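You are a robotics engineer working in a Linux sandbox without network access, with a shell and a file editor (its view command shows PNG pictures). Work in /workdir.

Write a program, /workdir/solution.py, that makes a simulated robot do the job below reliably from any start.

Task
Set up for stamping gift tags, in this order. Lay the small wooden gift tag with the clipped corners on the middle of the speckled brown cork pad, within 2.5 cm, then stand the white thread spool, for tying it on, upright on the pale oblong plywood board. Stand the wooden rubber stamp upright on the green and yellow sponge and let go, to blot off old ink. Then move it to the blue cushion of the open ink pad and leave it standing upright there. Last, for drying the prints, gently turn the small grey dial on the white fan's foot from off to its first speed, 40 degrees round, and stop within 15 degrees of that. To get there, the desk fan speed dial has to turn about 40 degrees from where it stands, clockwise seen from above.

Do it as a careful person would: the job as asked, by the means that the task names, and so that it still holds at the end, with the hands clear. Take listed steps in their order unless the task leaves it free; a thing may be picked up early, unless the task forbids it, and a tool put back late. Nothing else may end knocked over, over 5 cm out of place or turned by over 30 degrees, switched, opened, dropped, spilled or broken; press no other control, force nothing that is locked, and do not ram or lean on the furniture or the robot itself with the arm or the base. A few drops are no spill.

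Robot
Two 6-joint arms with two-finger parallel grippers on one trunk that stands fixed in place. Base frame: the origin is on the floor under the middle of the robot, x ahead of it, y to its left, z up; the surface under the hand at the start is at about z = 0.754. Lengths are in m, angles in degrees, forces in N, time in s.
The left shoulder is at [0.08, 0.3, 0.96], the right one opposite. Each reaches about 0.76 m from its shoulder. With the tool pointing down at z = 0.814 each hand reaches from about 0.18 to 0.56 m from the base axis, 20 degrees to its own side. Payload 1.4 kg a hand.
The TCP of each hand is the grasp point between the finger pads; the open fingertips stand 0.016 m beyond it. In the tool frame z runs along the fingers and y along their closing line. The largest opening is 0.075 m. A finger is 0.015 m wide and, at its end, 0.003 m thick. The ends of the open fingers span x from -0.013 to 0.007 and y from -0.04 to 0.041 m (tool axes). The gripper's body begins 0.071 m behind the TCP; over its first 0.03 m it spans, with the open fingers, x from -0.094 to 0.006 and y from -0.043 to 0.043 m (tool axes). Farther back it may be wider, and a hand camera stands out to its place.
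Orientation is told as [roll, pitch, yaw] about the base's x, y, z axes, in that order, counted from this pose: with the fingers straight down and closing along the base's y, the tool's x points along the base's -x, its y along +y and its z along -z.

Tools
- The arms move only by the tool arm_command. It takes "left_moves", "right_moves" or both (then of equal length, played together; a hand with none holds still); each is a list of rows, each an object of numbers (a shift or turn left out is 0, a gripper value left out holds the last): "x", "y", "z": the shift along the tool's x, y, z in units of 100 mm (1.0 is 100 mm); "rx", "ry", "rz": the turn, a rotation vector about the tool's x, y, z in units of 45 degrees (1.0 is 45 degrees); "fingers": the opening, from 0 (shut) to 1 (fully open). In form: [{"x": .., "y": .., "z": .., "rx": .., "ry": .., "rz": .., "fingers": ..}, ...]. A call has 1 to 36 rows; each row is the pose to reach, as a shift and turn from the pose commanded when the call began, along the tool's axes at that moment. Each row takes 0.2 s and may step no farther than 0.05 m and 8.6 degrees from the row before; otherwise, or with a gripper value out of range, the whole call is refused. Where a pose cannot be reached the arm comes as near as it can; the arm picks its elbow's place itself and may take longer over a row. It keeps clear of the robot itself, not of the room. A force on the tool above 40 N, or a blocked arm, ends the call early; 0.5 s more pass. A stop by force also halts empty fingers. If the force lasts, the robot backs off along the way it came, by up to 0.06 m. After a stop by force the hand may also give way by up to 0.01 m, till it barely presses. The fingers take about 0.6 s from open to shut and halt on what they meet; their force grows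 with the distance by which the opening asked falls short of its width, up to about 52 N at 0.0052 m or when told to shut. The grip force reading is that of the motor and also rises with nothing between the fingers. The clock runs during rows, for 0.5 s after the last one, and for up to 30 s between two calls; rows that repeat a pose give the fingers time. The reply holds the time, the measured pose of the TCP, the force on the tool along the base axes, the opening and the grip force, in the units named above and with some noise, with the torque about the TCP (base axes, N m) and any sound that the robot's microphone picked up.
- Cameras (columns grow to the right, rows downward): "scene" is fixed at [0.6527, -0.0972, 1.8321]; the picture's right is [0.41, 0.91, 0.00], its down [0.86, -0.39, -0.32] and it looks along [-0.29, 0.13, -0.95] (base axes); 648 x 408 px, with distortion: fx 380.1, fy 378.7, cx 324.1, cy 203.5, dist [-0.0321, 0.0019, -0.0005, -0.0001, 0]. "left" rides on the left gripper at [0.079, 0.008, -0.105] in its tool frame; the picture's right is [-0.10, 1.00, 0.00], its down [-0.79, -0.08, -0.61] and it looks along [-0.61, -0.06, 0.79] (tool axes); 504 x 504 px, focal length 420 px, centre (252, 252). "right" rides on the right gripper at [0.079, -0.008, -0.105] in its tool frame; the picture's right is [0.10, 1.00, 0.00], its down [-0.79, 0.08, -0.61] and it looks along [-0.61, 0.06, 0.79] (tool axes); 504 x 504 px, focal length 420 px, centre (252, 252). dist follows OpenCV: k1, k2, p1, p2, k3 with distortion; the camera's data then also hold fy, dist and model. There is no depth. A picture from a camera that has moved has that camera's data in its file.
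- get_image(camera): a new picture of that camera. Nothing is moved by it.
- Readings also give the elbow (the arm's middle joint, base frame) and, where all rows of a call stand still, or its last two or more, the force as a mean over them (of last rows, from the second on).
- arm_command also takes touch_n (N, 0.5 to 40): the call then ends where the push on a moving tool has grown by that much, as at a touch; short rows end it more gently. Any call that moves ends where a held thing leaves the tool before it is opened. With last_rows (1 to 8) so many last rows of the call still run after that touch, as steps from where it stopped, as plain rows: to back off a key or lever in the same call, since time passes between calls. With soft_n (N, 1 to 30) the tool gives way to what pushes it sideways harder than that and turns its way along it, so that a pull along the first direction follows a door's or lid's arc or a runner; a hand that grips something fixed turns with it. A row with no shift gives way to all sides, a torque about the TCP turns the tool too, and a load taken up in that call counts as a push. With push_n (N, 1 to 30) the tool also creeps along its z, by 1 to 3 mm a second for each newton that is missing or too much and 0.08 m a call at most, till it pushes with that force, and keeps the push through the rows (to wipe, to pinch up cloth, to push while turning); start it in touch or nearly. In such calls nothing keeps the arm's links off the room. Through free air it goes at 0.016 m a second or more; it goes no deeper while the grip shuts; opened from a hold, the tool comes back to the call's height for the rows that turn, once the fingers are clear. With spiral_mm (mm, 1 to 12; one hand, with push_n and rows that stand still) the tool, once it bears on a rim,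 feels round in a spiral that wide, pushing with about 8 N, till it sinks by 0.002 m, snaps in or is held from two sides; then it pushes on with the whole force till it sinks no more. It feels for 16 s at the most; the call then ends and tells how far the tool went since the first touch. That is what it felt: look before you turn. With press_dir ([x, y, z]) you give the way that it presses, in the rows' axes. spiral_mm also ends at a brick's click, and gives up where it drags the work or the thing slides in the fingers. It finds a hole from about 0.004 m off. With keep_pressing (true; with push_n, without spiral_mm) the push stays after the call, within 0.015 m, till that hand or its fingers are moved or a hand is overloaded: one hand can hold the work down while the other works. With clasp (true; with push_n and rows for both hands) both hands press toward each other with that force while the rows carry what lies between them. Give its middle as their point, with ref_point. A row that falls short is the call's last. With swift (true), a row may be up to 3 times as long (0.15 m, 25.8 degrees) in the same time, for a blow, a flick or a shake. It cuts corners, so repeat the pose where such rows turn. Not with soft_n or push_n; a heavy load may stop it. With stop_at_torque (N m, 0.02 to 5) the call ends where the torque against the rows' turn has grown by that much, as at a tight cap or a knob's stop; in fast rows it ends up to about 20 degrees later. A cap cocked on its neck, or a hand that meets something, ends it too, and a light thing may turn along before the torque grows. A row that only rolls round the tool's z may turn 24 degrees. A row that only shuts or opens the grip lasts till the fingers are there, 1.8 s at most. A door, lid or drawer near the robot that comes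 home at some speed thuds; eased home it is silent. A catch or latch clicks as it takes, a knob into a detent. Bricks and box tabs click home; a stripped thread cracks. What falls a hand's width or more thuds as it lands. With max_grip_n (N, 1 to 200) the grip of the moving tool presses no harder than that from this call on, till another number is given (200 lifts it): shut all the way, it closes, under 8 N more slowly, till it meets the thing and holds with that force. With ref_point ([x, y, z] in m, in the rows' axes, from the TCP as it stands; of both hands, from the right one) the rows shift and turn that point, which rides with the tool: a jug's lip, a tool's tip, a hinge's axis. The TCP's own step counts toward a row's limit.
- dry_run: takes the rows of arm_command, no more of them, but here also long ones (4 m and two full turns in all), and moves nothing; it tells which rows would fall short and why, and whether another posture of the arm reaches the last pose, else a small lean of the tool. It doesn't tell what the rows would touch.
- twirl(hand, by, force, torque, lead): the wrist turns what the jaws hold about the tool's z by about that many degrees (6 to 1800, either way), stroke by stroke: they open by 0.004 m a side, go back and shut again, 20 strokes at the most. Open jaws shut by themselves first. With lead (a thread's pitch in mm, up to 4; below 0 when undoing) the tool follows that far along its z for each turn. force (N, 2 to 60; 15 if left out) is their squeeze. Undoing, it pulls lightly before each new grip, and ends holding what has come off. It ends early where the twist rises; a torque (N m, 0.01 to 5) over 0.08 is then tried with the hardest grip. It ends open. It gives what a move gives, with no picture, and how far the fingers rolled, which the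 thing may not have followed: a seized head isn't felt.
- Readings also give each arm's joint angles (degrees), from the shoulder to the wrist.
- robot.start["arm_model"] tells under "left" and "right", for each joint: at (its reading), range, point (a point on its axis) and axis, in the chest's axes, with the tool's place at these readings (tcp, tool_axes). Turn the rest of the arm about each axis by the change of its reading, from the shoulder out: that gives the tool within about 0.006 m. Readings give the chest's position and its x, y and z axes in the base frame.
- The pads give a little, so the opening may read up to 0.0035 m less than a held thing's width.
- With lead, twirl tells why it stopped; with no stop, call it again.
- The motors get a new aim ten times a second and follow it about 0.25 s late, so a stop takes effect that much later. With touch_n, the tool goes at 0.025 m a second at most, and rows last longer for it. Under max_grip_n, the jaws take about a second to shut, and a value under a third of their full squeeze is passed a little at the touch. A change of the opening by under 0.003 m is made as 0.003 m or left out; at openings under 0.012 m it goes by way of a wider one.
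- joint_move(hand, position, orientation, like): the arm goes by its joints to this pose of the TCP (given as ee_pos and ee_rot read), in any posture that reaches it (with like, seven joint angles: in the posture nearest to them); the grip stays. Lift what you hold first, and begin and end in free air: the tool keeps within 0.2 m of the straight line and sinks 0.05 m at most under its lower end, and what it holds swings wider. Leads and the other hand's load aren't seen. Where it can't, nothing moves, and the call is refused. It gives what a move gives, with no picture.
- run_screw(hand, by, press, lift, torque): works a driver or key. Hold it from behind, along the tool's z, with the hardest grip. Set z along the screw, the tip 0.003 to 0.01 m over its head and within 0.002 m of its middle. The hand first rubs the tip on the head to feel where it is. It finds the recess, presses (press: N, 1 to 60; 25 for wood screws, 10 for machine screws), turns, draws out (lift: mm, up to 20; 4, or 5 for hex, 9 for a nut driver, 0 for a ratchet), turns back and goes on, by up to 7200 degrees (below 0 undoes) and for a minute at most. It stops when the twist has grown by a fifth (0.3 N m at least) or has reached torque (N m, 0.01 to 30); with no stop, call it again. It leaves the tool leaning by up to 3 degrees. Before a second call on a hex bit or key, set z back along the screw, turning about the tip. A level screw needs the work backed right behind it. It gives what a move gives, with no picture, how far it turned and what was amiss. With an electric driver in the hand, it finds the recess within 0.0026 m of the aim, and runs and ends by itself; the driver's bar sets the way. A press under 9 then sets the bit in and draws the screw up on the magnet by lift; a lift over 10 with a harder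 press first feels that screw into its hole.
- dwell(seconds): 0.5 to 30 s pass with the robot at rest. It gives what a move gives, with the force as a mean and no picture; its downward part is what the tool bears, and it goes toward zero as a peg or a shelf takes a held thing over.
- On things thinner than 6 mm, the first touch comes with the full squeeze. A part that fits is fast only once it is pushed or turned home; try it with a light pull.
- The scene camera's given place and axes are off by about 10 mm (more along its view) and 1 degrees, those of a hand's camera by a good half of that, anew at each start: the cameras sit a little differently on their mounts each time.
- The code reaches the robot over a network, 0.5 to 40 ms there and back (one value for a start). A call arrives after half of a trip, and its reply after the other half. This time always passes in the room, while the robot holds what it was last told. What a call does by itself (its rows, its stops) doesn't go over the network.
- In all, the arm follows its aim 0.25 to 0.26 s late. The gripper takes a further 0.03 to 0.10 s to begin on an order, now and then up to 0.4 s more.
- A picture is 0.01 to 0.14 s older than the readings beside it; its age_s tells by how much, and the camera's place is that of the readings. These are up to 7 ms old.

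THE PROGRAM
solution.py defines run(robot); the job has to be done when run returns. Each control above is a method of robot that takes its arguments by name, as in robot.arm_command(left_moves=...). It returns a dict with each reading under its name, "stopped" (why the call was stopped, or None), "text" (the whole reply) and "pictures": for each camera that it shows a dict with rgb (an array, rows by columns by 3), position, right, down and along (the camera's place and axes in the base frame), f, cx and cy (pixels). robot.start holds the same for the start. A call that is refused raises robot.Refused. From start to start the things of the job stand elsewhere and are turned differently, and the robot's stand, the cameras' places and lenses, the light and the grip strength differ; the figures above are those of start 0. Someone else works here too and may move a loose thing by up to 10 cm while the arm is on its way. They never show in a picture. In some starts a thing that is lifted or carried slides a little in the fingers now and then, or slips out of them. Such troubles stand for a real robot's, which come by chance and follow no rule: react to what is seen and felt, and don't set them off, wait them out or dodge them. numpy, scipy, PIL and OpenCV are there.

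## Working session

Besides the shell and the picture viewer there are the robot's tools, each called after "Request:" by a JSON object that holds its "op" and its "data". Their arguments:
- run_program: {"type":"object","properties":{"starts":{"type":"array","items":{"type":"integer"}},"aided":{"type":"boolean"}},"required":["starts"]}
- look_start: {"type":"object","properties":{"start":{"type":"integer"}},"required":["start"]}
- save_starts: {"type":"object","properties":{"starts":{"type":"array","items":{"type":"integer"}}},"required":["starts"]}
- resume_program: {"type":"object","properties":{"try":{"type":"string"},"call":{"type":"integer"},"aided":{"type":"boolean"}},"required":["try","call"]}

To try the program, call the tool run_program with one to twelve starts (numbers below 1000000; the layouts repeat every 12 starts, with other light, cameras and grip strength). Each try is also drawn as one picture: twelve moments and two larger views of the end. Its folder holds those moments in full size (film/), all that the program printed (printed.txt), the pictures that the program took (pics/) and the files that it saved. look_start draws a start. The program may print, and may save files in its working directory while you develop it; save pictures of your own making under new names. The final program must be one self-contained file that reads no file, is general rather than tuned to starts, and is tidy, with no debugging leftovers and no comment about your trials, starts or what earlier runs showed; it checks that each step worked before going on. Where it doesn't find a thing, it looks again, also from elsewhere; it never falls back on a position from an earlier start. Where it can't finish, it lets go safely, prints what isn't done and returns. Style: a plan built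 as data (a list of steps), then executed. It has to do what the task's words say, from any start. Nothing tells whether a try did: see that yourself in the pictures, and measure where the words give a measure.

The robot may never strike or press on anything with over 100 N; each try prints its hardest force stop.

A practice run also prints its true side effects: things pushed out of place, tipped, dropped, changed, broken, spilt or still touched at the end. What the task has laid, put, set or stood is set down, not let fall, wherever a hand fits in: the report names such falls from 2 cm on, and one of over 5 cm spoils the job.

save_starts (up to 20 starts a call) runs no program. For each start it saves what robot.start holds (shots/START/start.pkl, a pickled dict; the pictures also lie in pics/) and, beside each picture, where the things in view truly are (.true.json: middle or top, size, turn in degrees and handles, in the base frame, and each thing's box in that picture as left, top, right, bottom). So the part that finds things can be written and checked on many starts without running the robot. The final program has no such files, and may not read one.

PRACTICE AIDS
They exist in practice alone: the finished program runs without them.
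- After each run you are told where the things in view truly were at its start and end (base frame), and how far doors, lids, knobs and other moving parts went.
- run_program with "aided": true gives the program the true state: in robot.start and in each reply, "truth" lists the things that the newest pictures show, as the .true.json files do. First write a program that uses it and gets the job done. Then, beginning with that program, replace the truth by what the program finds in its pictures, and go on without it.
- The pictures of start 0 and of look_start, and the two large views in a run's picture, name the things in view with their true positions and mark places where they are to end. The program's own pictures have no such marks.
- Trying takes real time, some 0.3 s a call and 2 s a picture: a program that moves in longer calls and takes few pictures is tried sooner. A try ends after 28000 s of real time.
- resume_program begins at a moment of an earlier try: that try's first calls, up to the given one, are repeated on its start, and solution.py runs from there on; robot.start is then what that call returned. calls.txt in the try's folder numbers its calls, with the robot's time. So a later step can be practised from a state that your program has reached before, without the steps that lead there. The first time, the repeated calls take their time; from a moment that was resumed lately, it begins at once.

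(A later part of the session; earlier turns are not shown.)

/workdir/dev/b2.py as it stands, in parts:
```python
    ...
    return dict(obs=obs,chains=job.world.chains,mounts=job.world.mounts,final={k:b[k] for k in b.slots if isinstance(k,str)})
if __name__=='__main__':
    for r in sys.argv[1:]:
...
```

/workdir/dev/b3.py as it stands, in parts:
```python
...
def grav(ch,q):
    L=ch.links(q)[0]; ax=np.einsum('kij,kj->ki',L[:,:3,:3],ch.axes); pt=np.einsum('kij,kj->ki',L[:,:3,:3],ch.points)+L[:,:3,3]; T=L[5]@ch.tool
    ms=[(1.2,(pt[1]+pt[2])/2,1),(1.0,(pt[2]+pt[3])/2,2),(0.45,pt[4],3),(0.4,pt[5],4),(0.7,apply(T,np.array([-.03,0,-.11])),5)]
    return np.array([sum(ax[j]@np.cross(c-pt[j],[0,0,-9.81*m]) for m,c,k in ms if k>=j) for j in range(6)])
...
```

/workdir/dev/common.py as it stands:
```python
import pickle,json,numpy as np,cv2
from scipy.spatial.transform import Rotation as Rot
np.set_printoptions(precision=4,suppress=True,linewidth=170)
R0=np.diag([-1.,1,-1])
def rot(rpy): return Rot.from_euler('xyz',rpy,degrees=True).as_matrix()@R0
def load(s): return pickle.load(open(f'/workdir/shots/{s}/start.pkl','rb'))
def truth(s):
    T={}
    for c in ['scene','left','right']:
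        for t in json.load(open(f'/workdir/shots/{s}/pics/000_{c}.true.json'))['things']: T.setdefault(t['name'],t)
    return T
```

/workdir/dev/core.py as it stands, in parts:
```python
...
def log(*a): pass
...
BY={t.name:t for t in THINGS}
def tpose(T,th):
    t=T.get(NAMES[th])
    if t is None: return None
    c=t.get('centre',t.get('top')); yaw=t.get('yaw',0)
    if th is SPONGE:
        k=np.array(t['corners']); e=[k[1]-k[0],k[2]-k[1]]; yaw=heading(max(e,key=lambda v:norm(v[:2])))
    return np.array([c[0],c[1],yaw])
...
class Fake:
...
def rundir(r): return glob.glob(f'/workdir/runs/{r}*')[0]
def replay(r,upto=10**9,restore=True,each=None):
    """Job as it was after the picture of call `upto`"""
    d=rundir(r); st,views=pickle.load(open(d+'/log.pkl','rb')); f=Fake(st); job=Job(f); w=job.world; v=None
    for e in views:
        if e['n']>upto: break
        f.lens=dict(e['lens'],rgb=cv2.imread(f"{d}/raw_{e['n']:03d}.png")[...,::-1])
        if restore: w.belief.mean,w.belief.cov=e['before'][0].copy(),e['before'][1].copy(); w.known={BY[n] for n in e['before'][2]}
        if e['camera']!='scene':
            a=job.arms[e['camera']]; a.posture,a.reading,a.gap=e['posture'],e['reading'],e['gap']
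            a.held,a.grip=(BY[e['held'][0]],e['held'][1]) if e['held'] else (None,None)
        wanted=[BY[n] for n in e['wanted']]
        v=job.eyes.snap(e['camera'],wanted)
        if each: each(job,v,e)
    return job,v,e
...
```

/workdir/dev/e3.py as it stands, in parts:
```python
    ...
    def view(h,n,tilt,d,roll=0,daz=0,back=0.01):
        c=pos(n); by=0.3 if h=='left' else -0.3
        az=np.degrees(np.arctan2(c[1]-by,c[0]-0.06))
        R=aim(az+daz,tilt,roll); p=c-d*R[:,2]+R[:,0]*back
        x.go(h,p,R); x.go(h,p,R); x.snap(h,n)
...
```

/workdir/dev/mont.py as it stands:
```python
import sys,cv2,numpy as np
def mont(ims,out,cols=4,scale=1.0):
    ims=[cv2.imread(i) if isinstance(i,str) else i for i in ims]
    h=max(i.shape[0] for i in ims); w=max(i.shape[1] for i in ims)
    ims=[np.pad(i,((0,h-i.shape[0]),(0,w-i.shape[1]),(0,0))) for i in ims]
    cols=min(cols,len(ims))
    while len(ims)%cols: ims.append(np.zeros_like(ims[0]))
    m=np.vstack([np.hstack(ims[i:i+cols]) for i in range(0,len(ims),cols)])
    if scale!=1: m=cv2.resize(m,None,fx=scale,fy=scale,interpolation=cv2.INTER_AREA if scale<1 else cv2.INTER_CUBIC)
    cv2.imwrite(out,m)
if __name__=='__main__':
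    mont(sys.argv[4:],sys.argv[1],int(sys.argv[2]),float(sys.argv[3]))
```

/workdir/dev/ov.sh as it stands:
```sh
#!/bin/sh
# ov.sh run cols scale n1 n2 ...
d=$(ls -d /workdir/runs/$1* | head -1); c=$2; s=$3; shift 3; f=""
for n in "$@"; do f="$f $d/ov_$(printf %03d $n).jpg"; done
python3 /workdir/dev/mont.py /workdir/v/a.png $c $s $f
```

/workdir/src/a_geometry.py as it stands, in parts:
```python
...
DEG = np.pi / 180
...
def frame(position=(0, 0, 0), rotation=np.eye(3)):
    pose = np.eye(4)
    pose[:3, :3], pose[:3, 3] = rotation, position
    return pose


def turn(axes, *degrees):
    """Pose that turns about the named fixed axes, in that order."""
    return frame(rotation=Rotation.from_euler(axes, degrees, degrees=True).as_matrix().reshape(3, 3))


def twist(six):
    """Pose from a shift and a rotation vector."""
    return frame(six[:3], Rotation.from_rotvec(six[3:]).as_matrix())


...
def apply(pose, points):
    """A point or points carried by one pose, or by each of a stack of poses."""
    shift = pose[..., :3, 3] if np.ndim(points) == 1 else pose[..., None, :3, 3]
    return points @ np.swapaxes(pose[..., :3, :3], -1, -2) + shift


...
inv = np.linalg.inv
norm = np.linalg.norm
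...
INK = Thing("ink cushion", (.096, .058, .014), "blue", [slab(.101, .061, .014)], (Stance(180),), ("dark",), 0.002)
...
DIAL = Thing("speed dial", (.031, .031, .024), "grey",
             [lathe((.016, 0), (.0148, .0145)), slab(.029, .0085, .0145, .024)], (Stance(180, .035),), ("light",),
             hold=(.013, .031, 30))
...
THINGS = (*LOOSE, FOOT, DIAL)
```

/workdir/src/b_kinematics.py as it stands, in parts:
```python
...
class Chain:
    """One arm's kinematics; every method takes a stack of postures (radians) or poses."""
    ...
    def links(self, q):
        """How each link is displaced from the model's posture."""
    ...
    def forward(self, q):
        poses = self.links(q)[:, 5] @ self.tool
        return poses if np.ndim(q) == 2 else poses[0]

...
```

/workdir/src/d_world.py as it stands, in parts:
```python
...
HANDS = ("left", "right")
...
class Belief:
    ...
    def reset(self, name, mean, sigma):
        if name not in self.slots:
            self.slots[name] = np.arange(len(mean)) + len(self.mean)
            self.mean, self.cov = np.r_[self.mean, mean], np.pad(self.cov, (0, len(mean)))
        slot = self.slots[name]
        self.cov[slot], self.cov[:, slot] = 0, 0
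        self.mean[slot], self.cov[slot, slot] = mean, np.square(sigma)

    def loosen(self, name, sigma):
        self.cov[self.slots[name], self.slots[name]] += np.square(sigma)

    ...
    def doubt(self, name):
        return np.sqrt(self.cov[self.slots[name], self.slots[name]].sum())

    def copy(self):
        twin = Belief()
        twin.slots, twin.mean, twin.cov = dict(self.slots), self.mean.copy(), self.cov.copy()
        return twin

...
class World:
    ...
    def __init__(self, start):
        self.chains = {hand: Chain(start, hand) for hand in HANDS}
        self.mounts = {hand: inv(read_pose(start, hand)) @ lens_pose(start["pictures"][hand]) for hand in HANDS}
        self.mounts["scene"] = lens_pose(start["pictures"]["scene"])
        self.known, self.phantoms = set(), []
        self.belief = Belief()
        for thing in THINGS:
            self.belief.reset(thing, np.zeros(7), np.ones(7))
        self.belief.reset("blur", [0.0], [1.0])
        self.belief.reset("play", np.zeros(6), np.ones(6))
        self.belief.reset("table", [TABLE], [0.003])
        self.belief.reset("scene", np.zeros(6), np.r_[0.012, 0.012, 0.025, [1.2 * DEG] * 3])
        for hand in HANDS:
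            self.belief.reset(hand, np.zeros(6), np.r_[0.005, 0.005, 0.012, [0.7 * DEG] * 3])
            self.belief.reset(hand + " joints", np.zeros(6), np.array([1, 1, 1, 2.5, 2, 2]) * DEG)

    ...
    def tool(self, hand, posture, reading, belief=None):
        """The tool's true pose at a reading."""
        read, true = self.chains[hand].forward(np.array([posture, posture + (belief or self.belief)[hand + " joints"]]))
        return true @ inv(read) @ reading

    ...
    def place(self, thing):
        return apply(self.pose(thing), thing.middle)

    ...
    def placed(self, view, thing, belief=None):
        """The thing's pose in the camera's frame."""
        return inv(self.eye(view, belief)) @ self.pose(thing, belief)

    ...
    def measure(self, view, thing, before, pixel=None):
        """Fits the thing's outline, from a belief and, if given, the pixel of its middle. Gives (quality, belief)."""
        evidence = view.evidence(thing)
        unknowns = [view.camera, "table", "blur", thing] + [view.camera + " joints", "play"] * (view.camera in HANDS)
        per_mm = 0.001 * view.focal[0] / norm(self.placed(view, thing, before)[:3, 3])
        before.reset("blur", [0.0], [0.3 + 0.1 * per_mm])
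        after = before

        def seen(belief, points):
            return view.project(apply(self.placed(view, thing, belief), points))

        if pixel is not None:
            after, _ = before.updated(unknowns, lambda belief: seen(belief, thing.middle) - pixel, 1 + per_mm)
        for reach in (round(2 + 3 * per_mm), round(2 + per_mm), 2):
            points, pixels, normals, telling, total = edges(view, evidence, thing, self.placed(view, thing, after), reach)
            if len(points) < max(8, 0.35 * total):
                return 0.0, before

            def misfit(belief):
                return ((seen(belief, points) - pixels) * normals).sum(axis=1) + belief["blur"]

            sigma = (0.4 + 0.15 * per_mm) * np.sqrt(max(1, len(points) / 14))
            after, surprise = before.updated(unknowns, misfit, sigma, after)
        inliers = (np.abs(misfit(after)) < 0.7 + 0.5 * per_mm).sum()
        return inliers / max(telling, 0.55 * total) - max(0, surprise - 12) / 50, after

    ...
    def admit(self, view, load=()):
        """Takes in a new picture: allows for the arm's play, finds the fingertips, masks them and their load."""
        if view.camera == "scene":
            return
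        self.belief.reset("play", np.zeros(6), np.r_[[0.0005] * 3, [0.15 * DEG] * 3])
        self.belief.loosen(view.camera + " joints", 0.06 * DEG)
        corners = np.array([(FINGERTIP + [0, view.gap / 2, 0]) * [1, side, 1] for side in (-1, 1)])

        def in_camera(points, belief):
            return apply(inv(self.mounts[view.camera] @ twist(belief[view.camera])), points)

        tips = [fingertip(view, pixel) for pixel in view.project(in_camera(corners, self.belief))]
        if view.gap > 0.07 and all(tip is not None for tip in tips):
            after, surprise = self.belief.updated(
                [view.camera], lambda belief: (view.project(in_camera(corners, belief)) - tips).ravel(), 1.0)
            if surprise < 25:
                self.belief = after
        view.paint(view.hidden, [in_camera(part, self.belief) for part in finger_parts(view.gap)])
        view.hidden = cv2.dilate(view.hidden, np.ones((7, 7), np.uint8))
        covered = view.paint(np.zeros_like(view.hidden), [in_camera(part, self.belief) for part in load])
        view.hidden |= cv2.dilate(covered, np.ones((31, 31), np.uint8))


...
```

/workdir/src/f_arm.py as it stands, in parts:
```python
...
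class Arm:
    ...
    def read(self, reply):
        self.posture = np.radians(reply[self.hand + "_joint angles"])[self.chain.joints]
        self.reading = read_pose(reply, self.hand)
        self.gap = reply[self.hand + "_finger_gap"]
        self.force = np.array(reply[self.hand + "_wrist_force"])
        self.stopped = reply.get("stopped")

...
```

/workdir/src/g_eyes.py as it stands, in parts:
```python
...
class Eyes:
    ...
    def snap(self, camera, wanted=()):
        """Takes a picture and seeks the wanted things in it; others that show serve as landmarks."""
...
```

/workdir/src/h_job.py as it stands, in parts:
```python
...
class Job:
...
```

```bash
cd /workdir/dev && cat > b4.py <<'EOF'
from core import *
from scipy.optimize import least_squares
import importlib
for r in sys.argv[1:]:
    d=pickle.load(open(f'obs_{r}.pkl','rb')); st,_=pickle.load(open(rundir(r)+'/log.pkl','rb'))
    for hand in HANDS:
        ch=Chain(st,hand); O=[o for o in d['obs'] if o['cam']==hand]
        Q=np.array([o['posture'] for o in O]); Rd=np.array([o['reading'] for o in O]); fix=inv(ch.forward(Q))@Rd
        def tools(x): return ch.forward(Q+x[:6])@fix
        def res(x,per=False):
            E=inv(tools(x)@d['mounts'][hand]@twist(x[6:12])); out=[]
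            for o,e in zip(O,E):
                p=apply(e,o['W']); out.append((((p[:,:2]/p[:,2:]*o['focal']+o['middle'])-o['pix'])*o['nor']).sum(1))
            if per: return out
            return np.r_[np.concatenate([a*np.sqrt(10/len(a)) for a in out]),x/sig]
        sig=np.r_[[.05]*6,.005,.005,.012,[.012]*3]
        s=least_squares(res,np.zeros(12),loss='cauchy',f_scale=3,x_scale=sig,max_nfev=60); x=s.x
        print(r,hand,'joints',(x[:6]/DEG).round(2),'mount',(x[6:9]*1000).round(1),(x[9:12]/DEG).round(2), 'fix',np.abs(fix[:,:3,3]).max(0))
        last=None
        for o,a in zip(O,res(x,True)):
            c=np.linalg.lstsq(np.c_[o['nor'],np.ones(len(a))],a,rcond=None)[0]
            if o['n']!=last: print('\n  ',o['n'],'H' if o['held'] else ' ',(o['posture']/DEG).round().astype(int),end=' ')
            last=o['n']; print(o['th'].split()[-1],c.round().astype(int),end=' ')
        print()
EOF
python3 b4.py 011_start1 011_start4
```

```text
011_start1 left joints [ 0.82 -0.29  0.03 -0.3   0.42  1.56] mount [ -3.4 -11.    4.6] [-3.61 -0.74  2.47] fix [0.0008 0.0006 0.0008]

   14   [ 15   5 105  69  90   0] pad [-1 -1  1] cushion [ 1 -2  0] 
   17   [ 51  10 102  56  90   3] sponge [-6  6  0] stamp [-3 -1  0] 
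   19   [  9  11 101  56  89   1] cushion [ 1 -1  0] tag [ 0 -1  0] 
   21   [  1  -4 121  28  88   0] board [4 2 0] cushion [1 3 0] 
   24   [ 6 44 78 60 89 10] pad [ 5 -2  1] 
   27   [ 30  40  85  58  89 -64] tag [ 3 -2 -1] 
   30   [ 30  43  87  54  89 -59] tag [ 0  5 -2] 
   41 H [-1 41 84 58 88  4] pad [ 4 -3  1] 
   53   [ 7 41 78 64 89 10] tag [ 2 -2 -1] 
   58   [ 2 64 36 65 96 22] board [ 1 -6  2] 
   60   [ 23  12 126  52  82  45] spool [-10   1   0] 
   62   [ 13  28 124  55  65  42] spool [ 3 -6 -2] 
   69 H [-20  70  36  68  54 106] board [-2  5  0] 
   72 H [-13  72  40  58  56 114] board [-2 12 -3] 
   84   [  4  51  60  48 106  33] board [2 1 0] spool [5 2 2] 
   122   [ 16  61  48  45 100  21] cushion [4 2 1] 
   125   [ 57  18 101  33  95  11] stamp [-19  10   0] 
   128   [ 57  22 110   7 101  14] stamp [-28  24   1] 
   135 H [ 16  45  77  23 116  31] spool [2 1 1] 
   150   [ 18  58  42  58 106  32] stamp [-2  1  1] cushion [-3 -2  1] 
011_start1 right joints [ 1.13  2.71 -2.58  4.79  2.36 -0.23] mount [-19.9   9.    1.4] [1.73 1.1  1.55] fix [0.0006 0.0008 0.0006]

   5   [ 34   5 105  70  90   0] sponge [0 5 2] 
   7   [ 48   8 102  53  90   0] pad [-8  0  1] board [-9  1  1] tag [-8 -3  1] 
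   9   [ 38  -3 120  19  90   0] board [-2 -3  1] cushion [-3 -4  1] tag [ -2 -12   2] 
   11   [  8  -4 121  19  89   0] foot [6 0 2] 
   89   [ 50  15 114  44  89 -92] sponge [ 32 -42  10] 
   92   [  7  13 101  60  89 -86] sponge [ 0 17  3] stamp [-1  2  0] 
   118   [ 54   7 109  55 109  81] sponge [-2  2  0] stamp [-1 -2 -1] 
   154   [ 24  22 100  17 110  28] foot [-1 -2  0] 
   157   [15 29 94 12 99 12] foot [3 2 0] 
   160   [ 29  36  75  40 123  52] foot [ 1 -1 -3] 
   180   [ 19  31  91  17 108  23] foot [ 4 -2  0] 
   183   [ 32  48  53  57 127  66] foot [ 1  0 -3] 
   203   [ 22  37  65  48 109  38] foot [5 2 0] 
   206   [11 28 95 11 90  1] foot [2 0 2] 
   222   [ 23  36  81  25 115  35] foot [ 0  0 -2] 
   225   [12 28 79 37 90  1] foot [2 5 1] 
   243   [ 20  32  89  18 108  24] foot [ 0  1 -1] 
   245   [ 32  48  54  56 127  66] foot [ 1  0 -3] 
   261   [ 20  32  89  17 108  23] foot [-1 -1 -1] 
   264   [  6  19 102  14  80 -11] foot [2 3 2] 
   279   [ 20  32  89  17 108  23] foot [-1 -1 -1] 
   282   [  6  19 103  14  80 -11] foot [2 3 2] 
   300   [ 20  32  88  18 108  23] foot [ 3 -1  0] 
   303   [ 32  50  50  59 128  66] foot [ 0 -1 -3] 
011_start4 left joints [ 0.9   0.38 -0.74  1.11  2.38 -1.29] mount [-5.6 -0.2  5.6] [ 0.96  0.49 -0.07] fix [0.0008 0.0007 0.0008]

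   14   [ 15   6 105  70  90   0] spool [0 2 0] cushion [ 3  1 -1] 
   16   [ 53   8 102  53  89   2] stamp [ 6 -7  1] 
   18   [ 12   9 102  51  88   1] board [-2 -2  0] cushion [-1  0  0] tag [-2 -1  0] 
   20   [  4  -3 121  22  88   1] cushion [-5 -4  0] 
   22   [ -4  18 118  34  80 -48] pad [-5  5  0] cushion [-2  2 -1] 
   24   [ 26  40  83  50  79 -59] stamp [ 4 -7  1] tag [ 5 -7  1] 
   27   [ 27  43  84  47  79 -61] tag [ 7 -9  2] 
   37 H [  5   5 126  39  80 -37] pad [-5  1  0] 
   40 H [ -2  21 115  36  80 -44] pad [-5  6  1] cushion [-2  2 -1] 
   52   [ -3  16 114  41  80 -48] cushion [-3  1 -1] tag [-4  5 -2] 
   55   [ 10  52  56  66 108  78] board [-1 -1  0] 
   58   [  1   8 128  43  88   2] board [-2 -1  0] spool [-4  1  0] 
   61   [  1  12 132  35  88   3] spool [-2  1  0] 
   68 H [  0  49  70  60  88 101] board [-1 -5  1] 
   70 H [-3 60 49 70 88 98] board [ 0 -9  1] 
   83   [-8 59 47 73 78 91] board [-1 -6  0] spool [-2 -6  0] 
   120   [ 14  49  67  46  77 -30] cushion [ 6 -2  0] 
   125   [46 19 93 62 97 63] sponge [6 7 0] stamp [5 3 0] cushion [2 3 0] 
   128   [ 45  22  98  54 102  76] stamp [ 5  2 -1] spool [1 2 0] cushion [2 3 0] 
   135 H [ 25  40  75  48  84 -13] cushion [ 1  0 -1] 
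   138 H [ 17  59  42  63  82 -20] cushion [ 2  3 -1] 
   148   [ 14  41  67  52  80 -21] stamp [ 0 -2  0] cushion [-1 -2  0] 
011_start4 right joints [ 0.56  0.21 -0.53  1.03  1.41 -0.98] mount [-2.1  5.9 -1.5] [0.6  0.55 0.51] fix [0.0009 0.0005 0.0007]

   5   [ 35   6 105  69  90   0] cushion [-4  3 -1] 
   7   [ 48   7 102  55  90   1] sponge [-4  2  1] board [-4 -2  0] tag [-4 -1  0] 
   9   [ 38  -3 121  23  90   1] board [ 0 -3  0] cushion [ 0  0 -1] tag [ 0 -2  0] 
   11   [  8  -3 121  22  90   0] foot [2 1 0] 
   88   [ 55  46  68  64  89 -27] sponge [-5 -4  1] 
   91   [ 28  38  76  69  98 -58] stamp [ 0  6 -1] 
   94   [ 23  34  89  55  90 -66] stamp [ 3  2 -2] 
   103 H [ 61  42  68  68  90 -28] sponge [-5 -5  1] 
   105 H [ 56  43  67  69  90 -33] sponge [-1  0  0] 
   116   [ 51  30  78  63  84 -40] sponge [0 0 1] stamp [ 1 -4 -1] 
   152   [ 23  25  96  22 111  27] foot [-2  0 -1] 
   155   [15 32 90 16 98 11] foot [ 2  1 -1] 
   158   [ 28  39  71  44 123  51] foot [ 0  0 -2] 
   176   [ 18  34  85  22 107  23] foot [ 3  1 -1] 
   179   [ 30  53  46  63 127  65] foot [ 1 -1 -2] 
   194   [ 18  35  85  22 107  23] foot [ 2 -1 -1] 
   197   [ 30  54  44  64 127  65] foot [ 1 -1 -2] 
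   215   [ 18  36  84  23 107  22] foot [ 3 -2 -1] 
   218   [  5  23  98  19  79 -11] foot [1 2 0] 
```

```bash
cd /workdir && sh dev/ov.sh 011_start1 4 0.7 5 89 92 95 103 118 125 135
```

```text
(no output)
```

View /workdir/v/a.png

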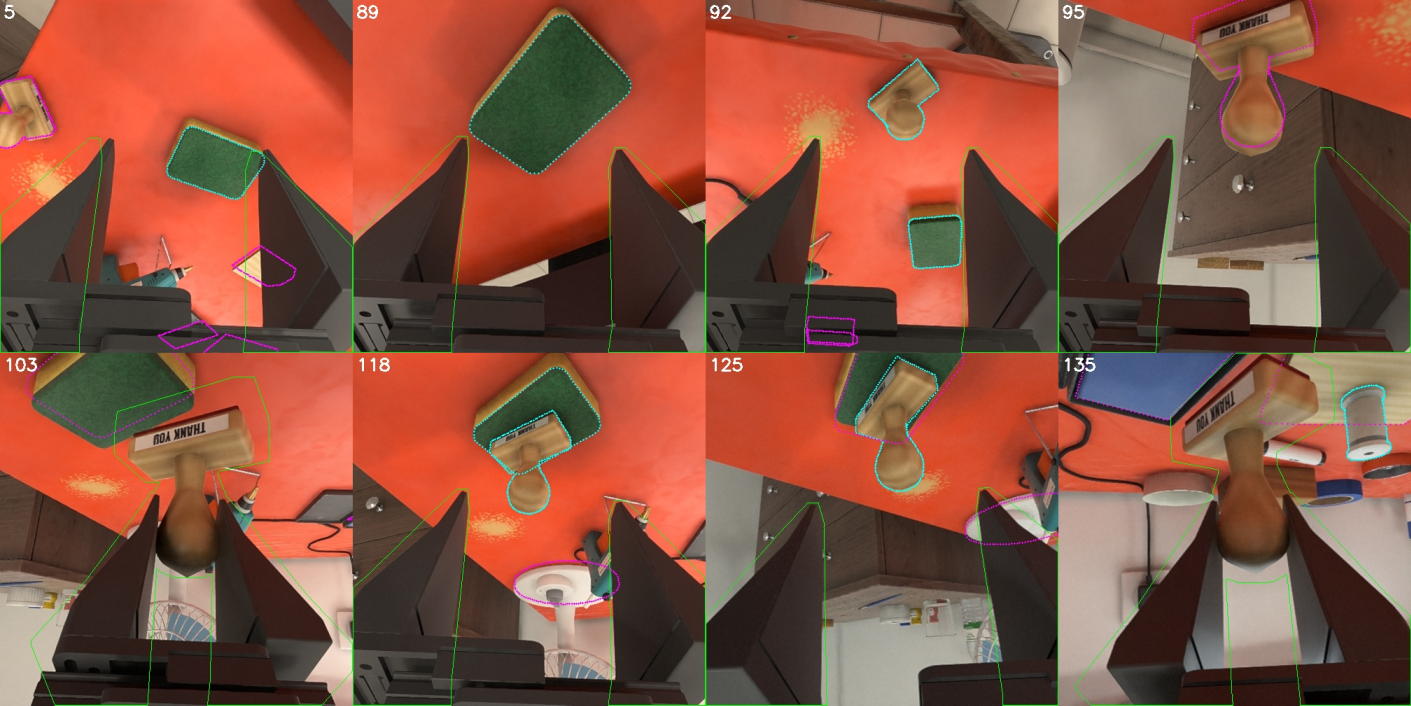

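```bash
cd /workdir/dev && cat > b5.py <<'EOF'
from core import *
from scipy.optimize import least_squares
def grav(ch,q,com=(-.03,0,-.11)):
    L=ch.links(q)[0]; ax=np.einsum('kij,kj->ki',L[:,:3,:3],ch.axes); pt=np.einsum('kij,kj->ki',L[:,:3,:3],ch.points)+L[:,:3,3]; T=L[5]@ch.tool
    ms=[(1.2,(pt[1]+pt[2])/2,1),(1.0,(pt[2]+pt[3])/2,2),(0.45,pt[4],3),(0.4,pt[5],4),(0.7,apply(T,np.array(com)),5)]
    return np.array([sum(ax[j]@np.cross(c-pt[j],[0,0,-9.81*m]) for m,c,k in ms if k>=j) for j in range(6)])
for r in sys.argv[1:]:
    d=pickle.load(open(f'obs_{r}.pkl','rb')); st,_=pickle.load(open(rundir(r)+'/log.pkl','rb'))
    for hand in HANDS:
        ch=Chain(st,hand); O=[o for o in d['obs'] if o['cam']==hand]
        Q=np.array([o['posture'] for o in O]); Rd=np.array([o['reading'] for o in O]); fix=inv(ch.forward(Q))@Rd
        G=np.array([grav(ch,q) for q in Q])
        idx=np.concatenate([[i]*len(o['W'][::4]) for i,o in enumerate(O)]); W=np.vstack([o['W'][::4] for o in O]); PX=np.vstack([o['pix'][::4] for o in O]); N=np.vstack([o['nor'][::4] for o in O])
        th=np.array([list(BY).index(O[i]['th']) for i in idx]); wt=np.sqrt(8/np.bincount(idx))[idx]
        print(r,hand)
        for name,F,s in [('off',0*Q,1e-6),('gain',Q-Q.mean(0),.05),('grav',G-G.mean(0),np.array([.01,.005,.005,.03,.1,.1])),('sign',np.tanh(G/.03)-np.tanh(G/.03).mean(0),.03),('axis6',0*Q,1e-6)]:
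            def res(x,raw=False):
                L=ch.links(Q+x[:6]+x[12:18]*F)
                T=L[:,5]@ch.tool@fix
                if name=='axis6': 
                    P=frame(ch.points[5]); T=L[:,4]@P@twist(x[18:24])@inv(P)@inv(L[:,4])@T
                E=inv(T@d['mounts'][hand]@twist(x[6:12]))[idx]
                p=np.einsum('nij,nj->ni',E[:,:3,:3],W+x[26:].reshape(-1,3)[th])+E[:,:3,3]
                a=((p[:,:2]/p[:,2:]*O[0]['focal']*(1+x[25])+O[0]['middle']-PX)*N).sum(1)+x[24]
                return a if raw else np.r_[a*wt,x/sig]
            sig=np.r_[[.05]*6,.005,.005,.008,[.012]*3,np.ones(6)*s,[.003]*3,[.03]*3,1,.01,[.001]*27]
            x=least_squares(res,np.zeros(len(sig)),loss='soft_l1',f_scale=4,x_scale=sig,max_nfev=15).x
            a=res(x,True); per=np.sqrt(np.bincount(idx,a**2)/np.bincount(idx))
            print(f'   {name:6s} rms {np.median(per):.1f} {np.sqrt(np.mean(per**2)):.1f} {per.max():.1f} j',(x[:6]/DEG).round(1),'m',(x[6:9]*1000).round(),(x[9:12]/DEG).round(1),'x',(x[12:18]/DEG).round(1) if name!='axis6' else np.r_[x[18:21]*1000,x[21:24]/DEG].round(1),'f',x[25].round(3))
EOF
(python3 b5.py 011_start1 011_start2 > o1 & python3 b5.py 011_start4 011_start5 > o2; wait; cat o1 o2)
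```

```text
011_start1 left
   off    rms 1.5 1.7 2.5 j [ 0.8  0.5 -1.2 -1.4  1.2 -0.2] m [-6. -3.  4.] [-1.2 -0.3  0.2] x [ 0.  0. -0. -0.  0.  0.] f 0.002
   gain   rms 1.5 1.7 3.6 j [ 0.9 -2.1  1.8 -2.   1.2 -0.3] m [-6. -5.  9.] [-0.9 -0.2  0.1] x [ 1.   0.2 -1.  -0.7 -0.8  0.1] f -0.002
   grav   rms 1.6 1.6 2.5 j [ 0.6 -0.7 -0.4 -1.2  0.9 -0.3] m [-7. -4.  5.] [-0.7 -0.   0.5] x [-0.   0.1 -0.2  0.7  1.9  2.8] f 0.009
   sign   rms 1.7 1.7 2.4 j [ 0.7  0.4 -1.3 -1.1  1.1 -0.2] m [-6. -5.  4.] [-1.4 -0.3  0.3] x [ 0.   0.  -0.   0.1  0.2  1.4] f 0.004
   axis6  rms 1.4 1.6 2.6 j [ 0.8  0.5 -1.7 -1.6  1.  -0.2] m [-8.  1.  4.] [ 0.1 -0.1  0.5] x [-8.6  2.  -0.1 -0.1 -0.6 -0.1] f 0.006
011_start1 right
   off    rms 1.4 1.5 2.7 j [-0.9  0.7  0.3  4.7 -0.2  0.1] m [ -7.   1. -10.] [-0.1 -0.2  0.1] x [-0.  0. -0.  0.  0.  0.] f -0.004
   gain   rms 1.2 1.4 2.2 j [-0.7  3.6 -2.5  4.3 -0.1 -0.7] m [ -8.   6. -13.] [0.6 0.  0.3] x [-2.5 -0.6  0.5  0.2  0.1 -0.5] f -0.002
   grav   rms 1.3 1.5 2.9 j [-1.3  1.3 -1.7  6.2 -0.5 -0.3] m [ -8.  -1. -11.] [-0.1 -0.3  0.1] x [-0.  -0.1 -0.7  1.4  0.1 -8.4] f 0.011
   sign   rms 1.4 1.5 2.5 j [-0.8  0.7  0.3  4.6 -0.2  0.4] m [ -6.   2. -10.] [-0.1 -0.4 -0.1] x [-0.  -0.  -0.   2.1 -0.1 -1.3] f -0.004
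   axis6  rms 1.4 1.5 3.1 j [-0.7  0.5  1.1  3.4  0.1  0.2] m [ -7.   0. -10.] [-0.5 -0.4 -0.1] x [ 4.2 -2.6  1.   0.5  1.1 -0.1] f -0.002
011_start2 left
   off    rms 1.3 1.6 3.8 j [ 0.5  0.5 -0.4  0.5  1.5  1.3] m [  2.  -3. -22.] [-0.4  0.3 -0.2] x [-0.  0. -0.  0.  0.  0.] f -0.002
   gain   rms 1.3 1.5 4.5 j [ 0.4  0.7  0.5 -1.   1.4  1.3] m [  3.   1. -25.] [-0.1  0.1 -0.3] x [-0.6 -0.4 -0.2  0.4  0.7  0. ] f -0.006
   grav   rms 1.2 1.5 3.8 j [ 0.5 -0.   0.7 -0.5  1.6  1.3] m [  2.  -1. -24.] [-0.1  0.2 -0.3] x [ 0.   0.   0.1 -0.1 -1.5 -0.3] f 0.002
   sign   rms 1.3 1.5 3.2 j [ 0.5  0.5  0.3 -0.4  1.5  1.2] m [  2.  -0. -25.] [-0.1  0.3 -0.3] x [-0.   0.   0.   0.1 -0.3 -1.3] f 0.001
   axis6  rms 1.1 1.5 4.0 j [ 0.5  0.5 -0.7  0.5  1.2  1.1] m [  2.  -1. -20.] [ 0.4  0.4 -0.1] x [-4.2  3.9  1.4 -0.3 -0.6  0.4] f -0.002
011_start2 right
   off    rms 1.0 1.4 2.9 j [-0.3  0.5 -0.4  2.8  0.8  2. ] m [-0. -4. 11.] [ 0.1 -0.3  0.2] x [ 0.  0. -0.  0.  0.  0.] f -0.01
   gain   rms 0.9 1.2 2.8 j [-0.2  0.4 -1.7  4.   0.9  1.6] m [-1. -7. 12.] [ 0.4 -0.1  0.3] x [-1.5 -0.5 -0.5 -0.9 -1.6 -0. ] f 0.005
   grav   rms 1.1 1.4 2.7 j [-0.2 -0.4 -1.   4.1  0.8  2. ] m [ 0. -8. 11.] [ 0.3 -0.4  0.2] x [ 0.   0.  -0.3  1.2  3.  -1. ] f 0.013
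   sign   rms 1.1 1.4 2.6 j [-0.3  0.4 -0.6  3.1  0.9  2. ] m [-0. -5. 12.] [-0.1 -0.2  0.3] x [ 0.  -0.   0.   1.6  0.2 -2.3] f -0.009
   axis6  rms 1.0 1.3 2.6 j [-0.2  0.6 -0.9  2.3  0.9  1.5] m [ 0. -3. 10.] [ 0.1 -0.4  0.1] x [-1.4 -2.9 -1.4  0.3  0.8 -0.5] f -0.01
011_start4 left
   off    rms 1.0 1.3 3.2 j [ 1.1  0.6  0.3  0.9  2.5 -0.3] m [-2.  2. -1.] [ 0.6 -0.4  0.2] x [-0.  0.  0.  0. -0.  0.] f 0.009
   gain   rms 0.9 1.3 3.2 j [ 0.9  1.6 -0.5  0.3  2.4 -0.6] m [-2.  6. -2.] [ 1.  -0.3  0.1] x [-1.  -0.1  0.4  0.6  0.9 -0.3] f 0.002
   grav   rms 1.0 1.3 3.2 j [ 1.   0.2  0.5  0.9  2.4 -0.4] m [-2.  2. -0.] [ 0.8 -0.4  0.2] x [ 0.   0.  -0.   0.2 -1.5  1.8] f 0.01
   sign   rms 1.0 1.3 3.2 j [ 1.   0.6  0.3  0.8  2.5 -0.4] m [-2.  3. -1.] [ 0.7 -0.4  0.2] x [ 0.  -0.   0.   1.5 -0.1  0.5] f 0.009
   axis6  rms 1.0 1.3 3.0 j [ 1.   0.6  0.2  1.   1.8 -0.3] m [-2.  2. -0.] [ 0.6 -0.5  0.1] x [-0.4 -0.7  0.6  0.8 -0.1 -0.1] f 0.009
011_start4 right
   off    rms 1.2 1.2 2.0 j [ 0.4  0.3  0.5  0.6  0.9 -0.7] m [-2. 10. -3.] [-0.   0.1  0.2] x [ 0. -0. -0.  0. -0. -0.] f -0.006
   gain   rms 1.1 1.2 1.9 j [ 0.6  0.2 -0.5  1.7  0.9 -0.7] m [-2.  7. -1.] [0.1 0.1 0.3] x [-0.6  0.6  0.4 -0.4 -0.9  0.1] f 0.002
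   grav   rms 1.1 1.2 1.9 j [ 0.5 -0.8  0.7  1.2  0.9 -0.8] m [-2.  6. -1.] [0.3 0.2 0.4] x [ 0.   0.1 -0.2  1.   2.4  0.1] f 0.007
   sign   rms 1.1 1.2 2.0 j [ 0.3  0.3  0.2  0.9  0.9 -0.9] m [-2.  9. -2.] [-0.1  0.2  0.4] x [-0.  -0.   0.   1.9  0.1  0.2] f -0.006
   axis6  rms 1.1 1.2 1.9 j [ 0.8  0.5 -0.1  1.6  1.  -0.3] m [-0.  9. -1.] [ 0.1 -0.4 -0.2] x [-0.6 -6.6  2.   0.8 -0.7  0.1] f -0.004
011_start5 left
   off    rms 1.2 1.3 2.3 j [-0.4  0.7 -0.7  0.3 -0.9  0.4] m [-0. -2. -8.] [-0.2  0.5  0.2] x [ 0.  0. -0. -0. -0.  0.] f 0.002
   gain   rms 1.2 1.3 2.4 j [-0.4 -0.   0.4 -0.5 -0.8  0.4] m [-0. -2. -7.] [-0.1  0.5  0.1] x [-0.  -0.4 -0.6 -0.3 -0.1 -0.2] f 0.001
   grav   rms 1.1 1.2 2.4 j [-0.4 -0.5 -0.1  0.3 -0.9  0.4] m [-0. -5. -4.] [-0.   0.5  0.2] x [-0.   0.1  0.   1.1  3.  -1.8] f 0.004
   sign   rms 1.2 1.3 2.3 j [-0.5  0.7 -0.8  0.3 -1.   0.4] m [-1. -2. -8.] [-0.1  0.6  0.3] x [ 0.  -0.  -0.   0.1 -0.  -2.4] f 0.003
   axis6  rms 1.1 1.3 2.3 j [-0.6  0.6 -0.8 -0.1 -0.8  0.2] m [ 1. -2. -7.] [-0.1  0.3  0. ] x [-1.9 -2.7  0.5  0.3  0.3  0.1] f 0.002
011_start5 right
   off    rms 1.0 1.1 1.8 j [ 0.2  0.6  0.6 -3.4 -2.   1.3] m [  3.   1. -16.] [-0.3 -0.4 -0.3] x [-0.  0.  0. -0.  0. -0.] f 0.012
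   gain   rms 1.0 1.0 1.5 j [-0.1 -1.5  3.6 -5.2 -1.9  1.4] m [  3.   2. -13.] [ 0.6 -0.4 -0.4] x [ 1.3  0.1 -0.8 -0.   1.6  0.7] f -0.004
   grav   rms 0.9 1.1 1.8 j [ 0.2  0.   1.9 -4.6 -1.8  1.3] m [  2.   4. -14.] [ 0.3 -0.3 -0.2] x [-0.   0.1  0.3 -0.5 -1.6 -0.7] f 0.003
   sign   rms 1.0 1.0 1.8 j [ 0.2  0.6  0.9 -3.7 -2.1  1.3] m [  2.   2. -16.] [-0.1 -0.4 -0.3] x [-0.  -0.   0.  -0.1 -0.2 -1.2] f 0.012
   axis6  rms 1.0 1.1 1.8 j [ 0.2  0.6  0.5 -3.3 -1.5  1. ] m [  3.   2. -13.] [ 0.1 -0.5 -0.4] x [-2.7 -0.6  1.9  0.7 -0.4 -0.4] f 0.012
```

```bash
cd /workdir/dev && cat > t5.py <<'EOF'
from core import *
import core,re
src=open('/workdir/src/d_world.py').read()
def variant(subs):
    s=src
    for a,b in subs:
        assert a in s,a
        s=s.replace(a,b)
    exec(s,core.__dict__)
PL='np.r_[[0.0005] * 3, [0.15 * DEG] * 3]'
V={'base':[],
 'play2':[(PL,'np.r_[[0.001] * 3, [0.3 * DEG] * 3]')],
 'adapt':[(PL,'np.r_[[0.0005] * 3, [0.15 * DEG] * 3]*(1+1000*self.belief.doubt(view.camera+" joints")**2)')],
 'adapt,j1':[(PL,'np.r_[[0.0005] * 3, [0.15 * DEG] * 3]*(1+1000*self.belief.doubt(view.camera+" joints")**2)'),('[1, 1, 1, 2.5, 2, 2]','[.6, .6, .8, 2.5, 2, 2]')],
 'thing':[('        after = before\n','        before.loosen(thing,[.0007,.0007,.0003,.4*DEG*bool(thing.stances[0].period),0,0,0])\n        after = before\n'),('[1, 1, 1, 2.5, 2, 2]','[.6, .6, .8, 2.5, 2, 2]')],
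 'all':[(PL,'np.r_[[0.0005] * 3, [0.15 * DEG] * 3]*(1+1000*self.belief.doubt(view.camera+" joints")**2)'),('        after = before\n','        before.loosen(thing,[.0007,.0007,.0003,.4*DEG*bool(thing.stances[0].period),0,0,0])\n        after = before\n'),('[1, 1, 1, 2.5, 2, 2]','[.6, .6, .8, 2.5, 2, 2]')],
}
def play(r):
    d=rundir(r); st,views=pickle.load(open(d+'/log.pkl','rb')); f=Fake(st); job=Job(f); w=job.world; job.space.note=lambda v:None
    errs=[];inn=[];missed=0; prev={}
    for e in views:
        f.lens=dict(e['lens'],rgb=cv2.imread(f"{d}/raw_{e['n']:03d}.png")[...,::-1])
        # mimic what the hands did to things
        known={BY[n] for n in e['before'][2]}; tmp=w.belief.copy(); tmp.mean,tmp.cov=e['before'][0],e['before'][1]
        for th in THINGS:
            sl=tmp.slots[th]
            if th in w.known and th not in known and e['held'] and e['held'][0]==th.name: w.known.remove(th)
            elif th in known and abs(tmp.cov[sl[0],sl[0]]-1e-4)<1e-9: w.belief.reset(th,tmp[th]+np.r_[gauge,0,0,0,0,0],np.sqrt(np.diag(tmp.cov)[sl])); w.known.add(th)
        if e['camera']!='scene':
            a=job.arms[e['camera']]; a.posture,a.reading,a.gap=e['posture'],e['reading'],e['gap']
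            a.held,a.grip=(BY[e['held'][0]],e['held'][1]) if e['held'] else (None,None)
        wanted=[BY[n] for n in e['wanted']]
        if DIAL in wanted: break
        b0=w.belief.copy(); k0=set(w.known)
        v=job.eyes.snap(e['camera'],wanted)
        gauge=np.mean([w.belief[t][:2]-tmp[t][:2] for t in known&w.known],axis=0) if known&w.known else np.zeros(2)
        missed+=len(set(wanted)-v.seen)
        for th in v.seen:
            p=tpose(e['truth'],th)
            if p is not None and e['n']>21 and th is not INK: errs.append(norm(w.place(th)[:2]-p[:2]))
            if th in wanted and th in k0 and e['n']>21 and b0.doubt(th)<0.1:
                b0.reset('play',np.zeros(6),np.ones(6)); inn.append(norm((w.placed(v,th,b0)-w.placed(v,th))[:3,3]))
    return f"{r[4:]}: err {np.mean(errs)*1000:4.1f} inn {np.median(inn)*1000:.1f}/{np.max(inn)*1000:4.1f} miss {missed:2d} j1 {w.belief['left joints'][0]/DEG:4.1f} {w.belief['right joints'][0]/DEG:4.1f}"
if __name__=='__main__':
  for name in sys.argv[1:]:
    variant(V[name]); Job=core.Job
    print(f'{name:9s}',' | '.join(play(f'011_start{s}') for s in (1,2,4,5)),flush=True)
EOF
export OMP_NUM_THREADS=1; (python3 t5.py base play2 adapt > o1 2>&1 & python3 t5.py adapt,j1 thing all > o2 2>&1; wait; cat o1 o2)
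```

```text
base      start1: err 22.9 inn 3.3/15.0 miss 15 j1  3.6 -3.2 | start2: err  8.8 inn 2.7/10.8 miss 10 j1  1.9 -1.0 | start4: err  6.0 inn 2.0/ 7.0 miss  8 j1  1.5 -0.0 | start5: err  7.9 inn 2.2/ 7.8 miss  9 j1 -0.9 -0.2
play2     start1: err 19.3 inn 3.3/ 8.8 miss 14 j1  3.4 -3.4 | start2: err  7.5 inn 3.0/10.3 miss 10 j1  1.3 -1.4 | start4: err  5.1 inn 2.3/ 7.6 miss  7 j1  1.0 -0.2 | start5: err  8.2 inn 2.5/ 8.1 miss  8 j1 -0.9 -0.3
adapt     start1: err 17.9 inn 3.7/ 9.1 miss 14 j1  3.4 -3.6 | start2: err  7.0 inn 3.1/10.3 miss 10 j1  1.3 -1.5 | start4: err  4.9 inn 2.2/ 7.2 miss  8 j1  1.4 -0.1 | start5: err  9.0 inn 2.4/ 8.8 miss  8 j1 -0.9 -0.3
adapt,j1  start1: err 15.9 inn 3.0/16.8 miss 15 j1  2.7 -2.7 | start2: err  6.0 inn 3.0/10.8 miss 10 j1  1.2 -1.4 | start4: err  4.9 inn 2.1/ 7.0 miss  8 j1  1.3 -0.1 | start5: err  8.8 inn 2.4/ 8.5 miss  8 j1 -0.8 -0.3
thing     start1: err 18.0 inn 3.3/11.3 miss 15 j1  3.2 -3.0 | start2: err  8.1 inn 2.4/10.8 miss 10 j1  1.4 -1.0 | start4: err  4.9 inn 1.8/ 7.3 miss  8 j1  0.9 -0.1 | start5: err  7.1 inn 2.4/ 8.5 miss  8 j1 -0.8 -0.2
all       start1: err 15.7 inn 3.3/10.5 miss 14 j1  3.0 -3.0 | start2: err  6.2 inn 3.2/10.6 miss 10 j1  0.9 -1.3 | start4: err  4.4 inn 1.8/ 7.3 miss  8 j1  0.7 -0.2 | start5: err  8.6 inn 2.3/ 8.8 miss  8 j1 -1.0 -0.3
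```

```bash
cd /workdir/dev && cat > b6.py <<'EOF'
from core import *
from scipy.optimize import least_squares
for r in sys.argv[1:]:
    d=pickle.load(open(f'obs_{r}.pkl','rb')); st,_=pickle.load(open(rundir(r)+'/log.pkl','rb'))
    ch={h:Chain(st,h) for h in HANDS}; O=[o for o in d['obs'] if o['n']<=22]; names=sorted({o['th'] for o in O})
    cen={n:np.vstack([o['W'] for o in O if o['th']==n]).mean(0)*[1,1,0] for n in names}
    def res(x,raw=False):
        out=[]
        for o in O:
            if o['cam']=='scene': E=d['mounts']['scene']@twist(x[24:30])
            else:
                k=12*HANDS.index(o['cam']); a,b=ch[o['cam']].forward(np.array([o['posture'],o['posture']+x[k:k+6]])); E=b@inv(a)@o['reading']@d['mounts'][o['cam']]@twist(x[k+6:k+12])
            t=x[31+3*names.index(o['th']):][:3]; c=frame(cen[o['th']])
            p=apply(inv(E)@frame([t[0],t[1],x[30]])@c@turn('z',t[2]/DEG)@inv(c),o['W'][::3]); fl=p[:,:2]/p[:,2:]; r2=(fl**2).sum(1,keepdims=True)
            a=((fl*(1+o['radial'][0]*r2+o['radial'][1]*r2**2)*o['focal']+o['middle']-o['pix'][::3])*o['nor'][::3]).sum(1)
            a=a-a.mean()*0.8
            out.append(a if raw else a*np.sqrt(14/len(a))/(0.45 if o['cam']=='scene' else 0.55))
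        return out if raw else np.r_[np.concatenate(out),(x-x0)/sig]
    arm=np.r_[np.array([1,1,1,2.5,2,2])*DEG,.001,.001,.002,[.005]*3]
    sig=np.r_[arm,arm,.012,.012,.025,[1.2*DEG]*3,.003,[.1,.1,.3]*len(names)]; x0=np.zeros(len(sig)); x0[6:12]=d['final']['left']; x0[18:24]=d['final']['right']
    s=least_squares(res,x0,x_scale=sig,max_nfev=20); x=s.x; C=inv(s.jac.T@s.jac)
    print(r,'cost',s.cost.round(),'L',(x[:6]/DEG).round(1),'R',(x[12:18]/DEG).round(1),'sd',(np.sqrt(np.diag(C))[:6]/DEG).round(1),'table',x[30].round(4), 'scene',(x[24:27]*1000).round(),(x[27:30]/DEG).round(1))
    print('   ',{n.split()[-1]:(x[31+3*i:][:2]*1000).round().tolist() for i,n in enumerate(names)})
    print('   ',[(o['n'],o['th'].split()[-1],float(np.sqrt(np.mean(a**2)).round(1))) for o,a in zip(O,res(x,True))])
EOF
python3 b6.py 011_start1 011_start2 011_start4 011_start5
```

```text
011_start1 cost 220.0 L [ 5.4 -0.   0.4 -3.8  2.3 -0.1] R [-3.  -0.4  2.8  3.5  1.  -0.2] sd [0.2 0.3 0.5 0.6 0.3 0.3] table -0.0027 scene [  2.  -2. -11.] [-0.6  2.3  2.9]
    {'pad': [13.0, -25.0], 'foot': [-26.0, -48.0], 'tag': [4.0, -25.0], 'cushion': [8.0, -41.0], 'board': [20.0, -39.0], 'stamp': [-22.0, -35.0], 'sponge': [-13.0, -22.0], 'spool': [4.0, -11.0]}
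    [(3, 'cushion', 0.5), (3, 'sponge', 0.2), (3, 'pad', 0.5), (3, 'board', 0.2), (3, 'stamp', 0.7), (3, 'spool', 0.5), (3, 'tag', 0.6), (5, 'sponge', 0.5), (7, 'pad', 0.3), (7, 'board', 1.0), (7, 'tag', 0.5), (9, 'board', 0.5), (9, 'cushion', 1.1), (9, 'tag', 0.7), (11, 'foot', 0.6), (14, 'pad', 0.4), (14, 'cushion', 0.3), (17, 'sponge', 0.4), (17, 'stamp', 0.5), (19, 'cushion', 0.4), (19, 'tag', 0.3), (21, 'board', 0.3), (21, 'cushion', 0.4)]
011_start2 cost 196.0 L [ 1.8 -1.2  1.1  0.4  1.7  1.5] R [ 0.7 -1.   1.   2.8  1.6  2.5] sd [0.2 0.2 0.5 0.5 0.2 0.3] table 0.0001 scene [14. 10.  4.] [ 0.1 -0.4  0.9]
    {'pad': [-11.0, -7.0], 'foot': [-21.0, -8.0], 'cushion': [-13.0, -12.0], 'board': [-7.0, -8.0], 'stamp': [-17.0, -10.0], 'sponge': [-15.0, -8.0], 'spool': [-13.0, -4.0]}
    [(3, 'cushion', 0.6), (3, 'sponge', 0.2), (3, 'pad', 0.5), (3, 'board', 0.4), (3, 'stamp', 0.4), (3, 'spool', 0.6), (5, 'cushion', 0.5), (7, 'sponge', 0.4), (7, 'board', 0.5), (7, 'spool', 0.8), (7, 'pad', 0.6), (9, 'pad', 0.5), (9, 'board', 0.4), (9, 'cushion', 0.6), (11, 'foot', 0.6), (14, 'pad', 0.5), (14, 'spool', 0.8), (14, 'cushion', 0.6), (16, 'stamp', 0.6), (18, 'pad', 0.5), (18, 'board', 0.4), (18, 'cushion', 0.5), (20, 'cushion', 0.4), (22, 'pad', 0.5)]
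011_start4 cost 226.0 L [ 1.6 -0.8  1.7  0.7  2.8 -0.6] R [ 0.5 -0.9  1.1  1.6  0.3 -0.4] sd [0.2 0.3 0.3 0.4 0.1 0.3] table -0.004 scene [-12.  -8. -14.] [-1.6  1.4 -0.3]
    {'pad': [-13.0, -0.0], 'foot': [-20.0, 0.0], 'tag': [-13.0, -3.0], 'cushion': [-14.0, -4.0], 'board': [-11.0, -2.0], 'stamp': [-11.0, -8.0], 'sponge': [-14.0, -3.0], 'spool': [-13.0, 1.0]}
    [(3, 'cushion', 0.3), (3, 'sponge', 0.2), (3, 'pad', 0.8), (3, 'board', 0.2), (3, 'stamp', 0.3), (3, 'spool', 0.6), (3, 'tag', 0.2), (5, 'cushion', 0.5), (7, 'sponge', 0.6), (7, 'board', 0.4), (7, 'tag', 0.5), (9, 'board', 0.5), (9, 'cushion', 0.9), (9, 'tag', 0.4), (11, 'foot', 0.4), (14, 'spool', 0.5), (14, 'cushion', 0.9), (16, 'stamp', 0.6), (18, 'board', 0.4), (18, 'cushion', 0.9), (18, 'tag', 0.4), (20, 'cushion', 0.8), (22, 'pad', 0.6), (22, 'cushion', 0.7)]
011_start5 cost 200.0 L [ 0.4 -0.3 -0.6  0.6  0.1  2.1] R [ 1.  -1.7  1.5 -2.3 -0.6  2.4] sd [0.3 0.3 0.6 0.7 0.4 0.3] table -0.0001 scene [ 25. -23.  -0.] [-0.9 -1.3 -0.4]
    {'pad': [1.0, 3.0], 'foot': [-13.0, 9.0], 'cushion': [-3.0, -2.0], 'board': [1.0, 2.0], 'stamp': [4.0, -1.0], 'sponge': [1.0, -0.0], 'spool': [-0.0, 1.0]}
    [(3, 'cushion', 0.7), (3, 'sponge', 0.2), (3, 'pad', 0.5), (3, 'board', 0.2), (3, 'stamp', 0.7), (3, 'spool', 0.6), (5, 'stamp', 0.8), (5, 'cushion', 0.7), (7, 'sponge', 0.5), (7, 'board', 0.7), (9, 'pad', 0.4), (9, 'board', 0.5), (9, 'cushion', 0.8), (11, 'foot', 0.8), (14, 'spool', 0.9), (16, 'sponge', 0.5), (16, 'stamp', 0.8), (18, 'board', 0.4)]
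```

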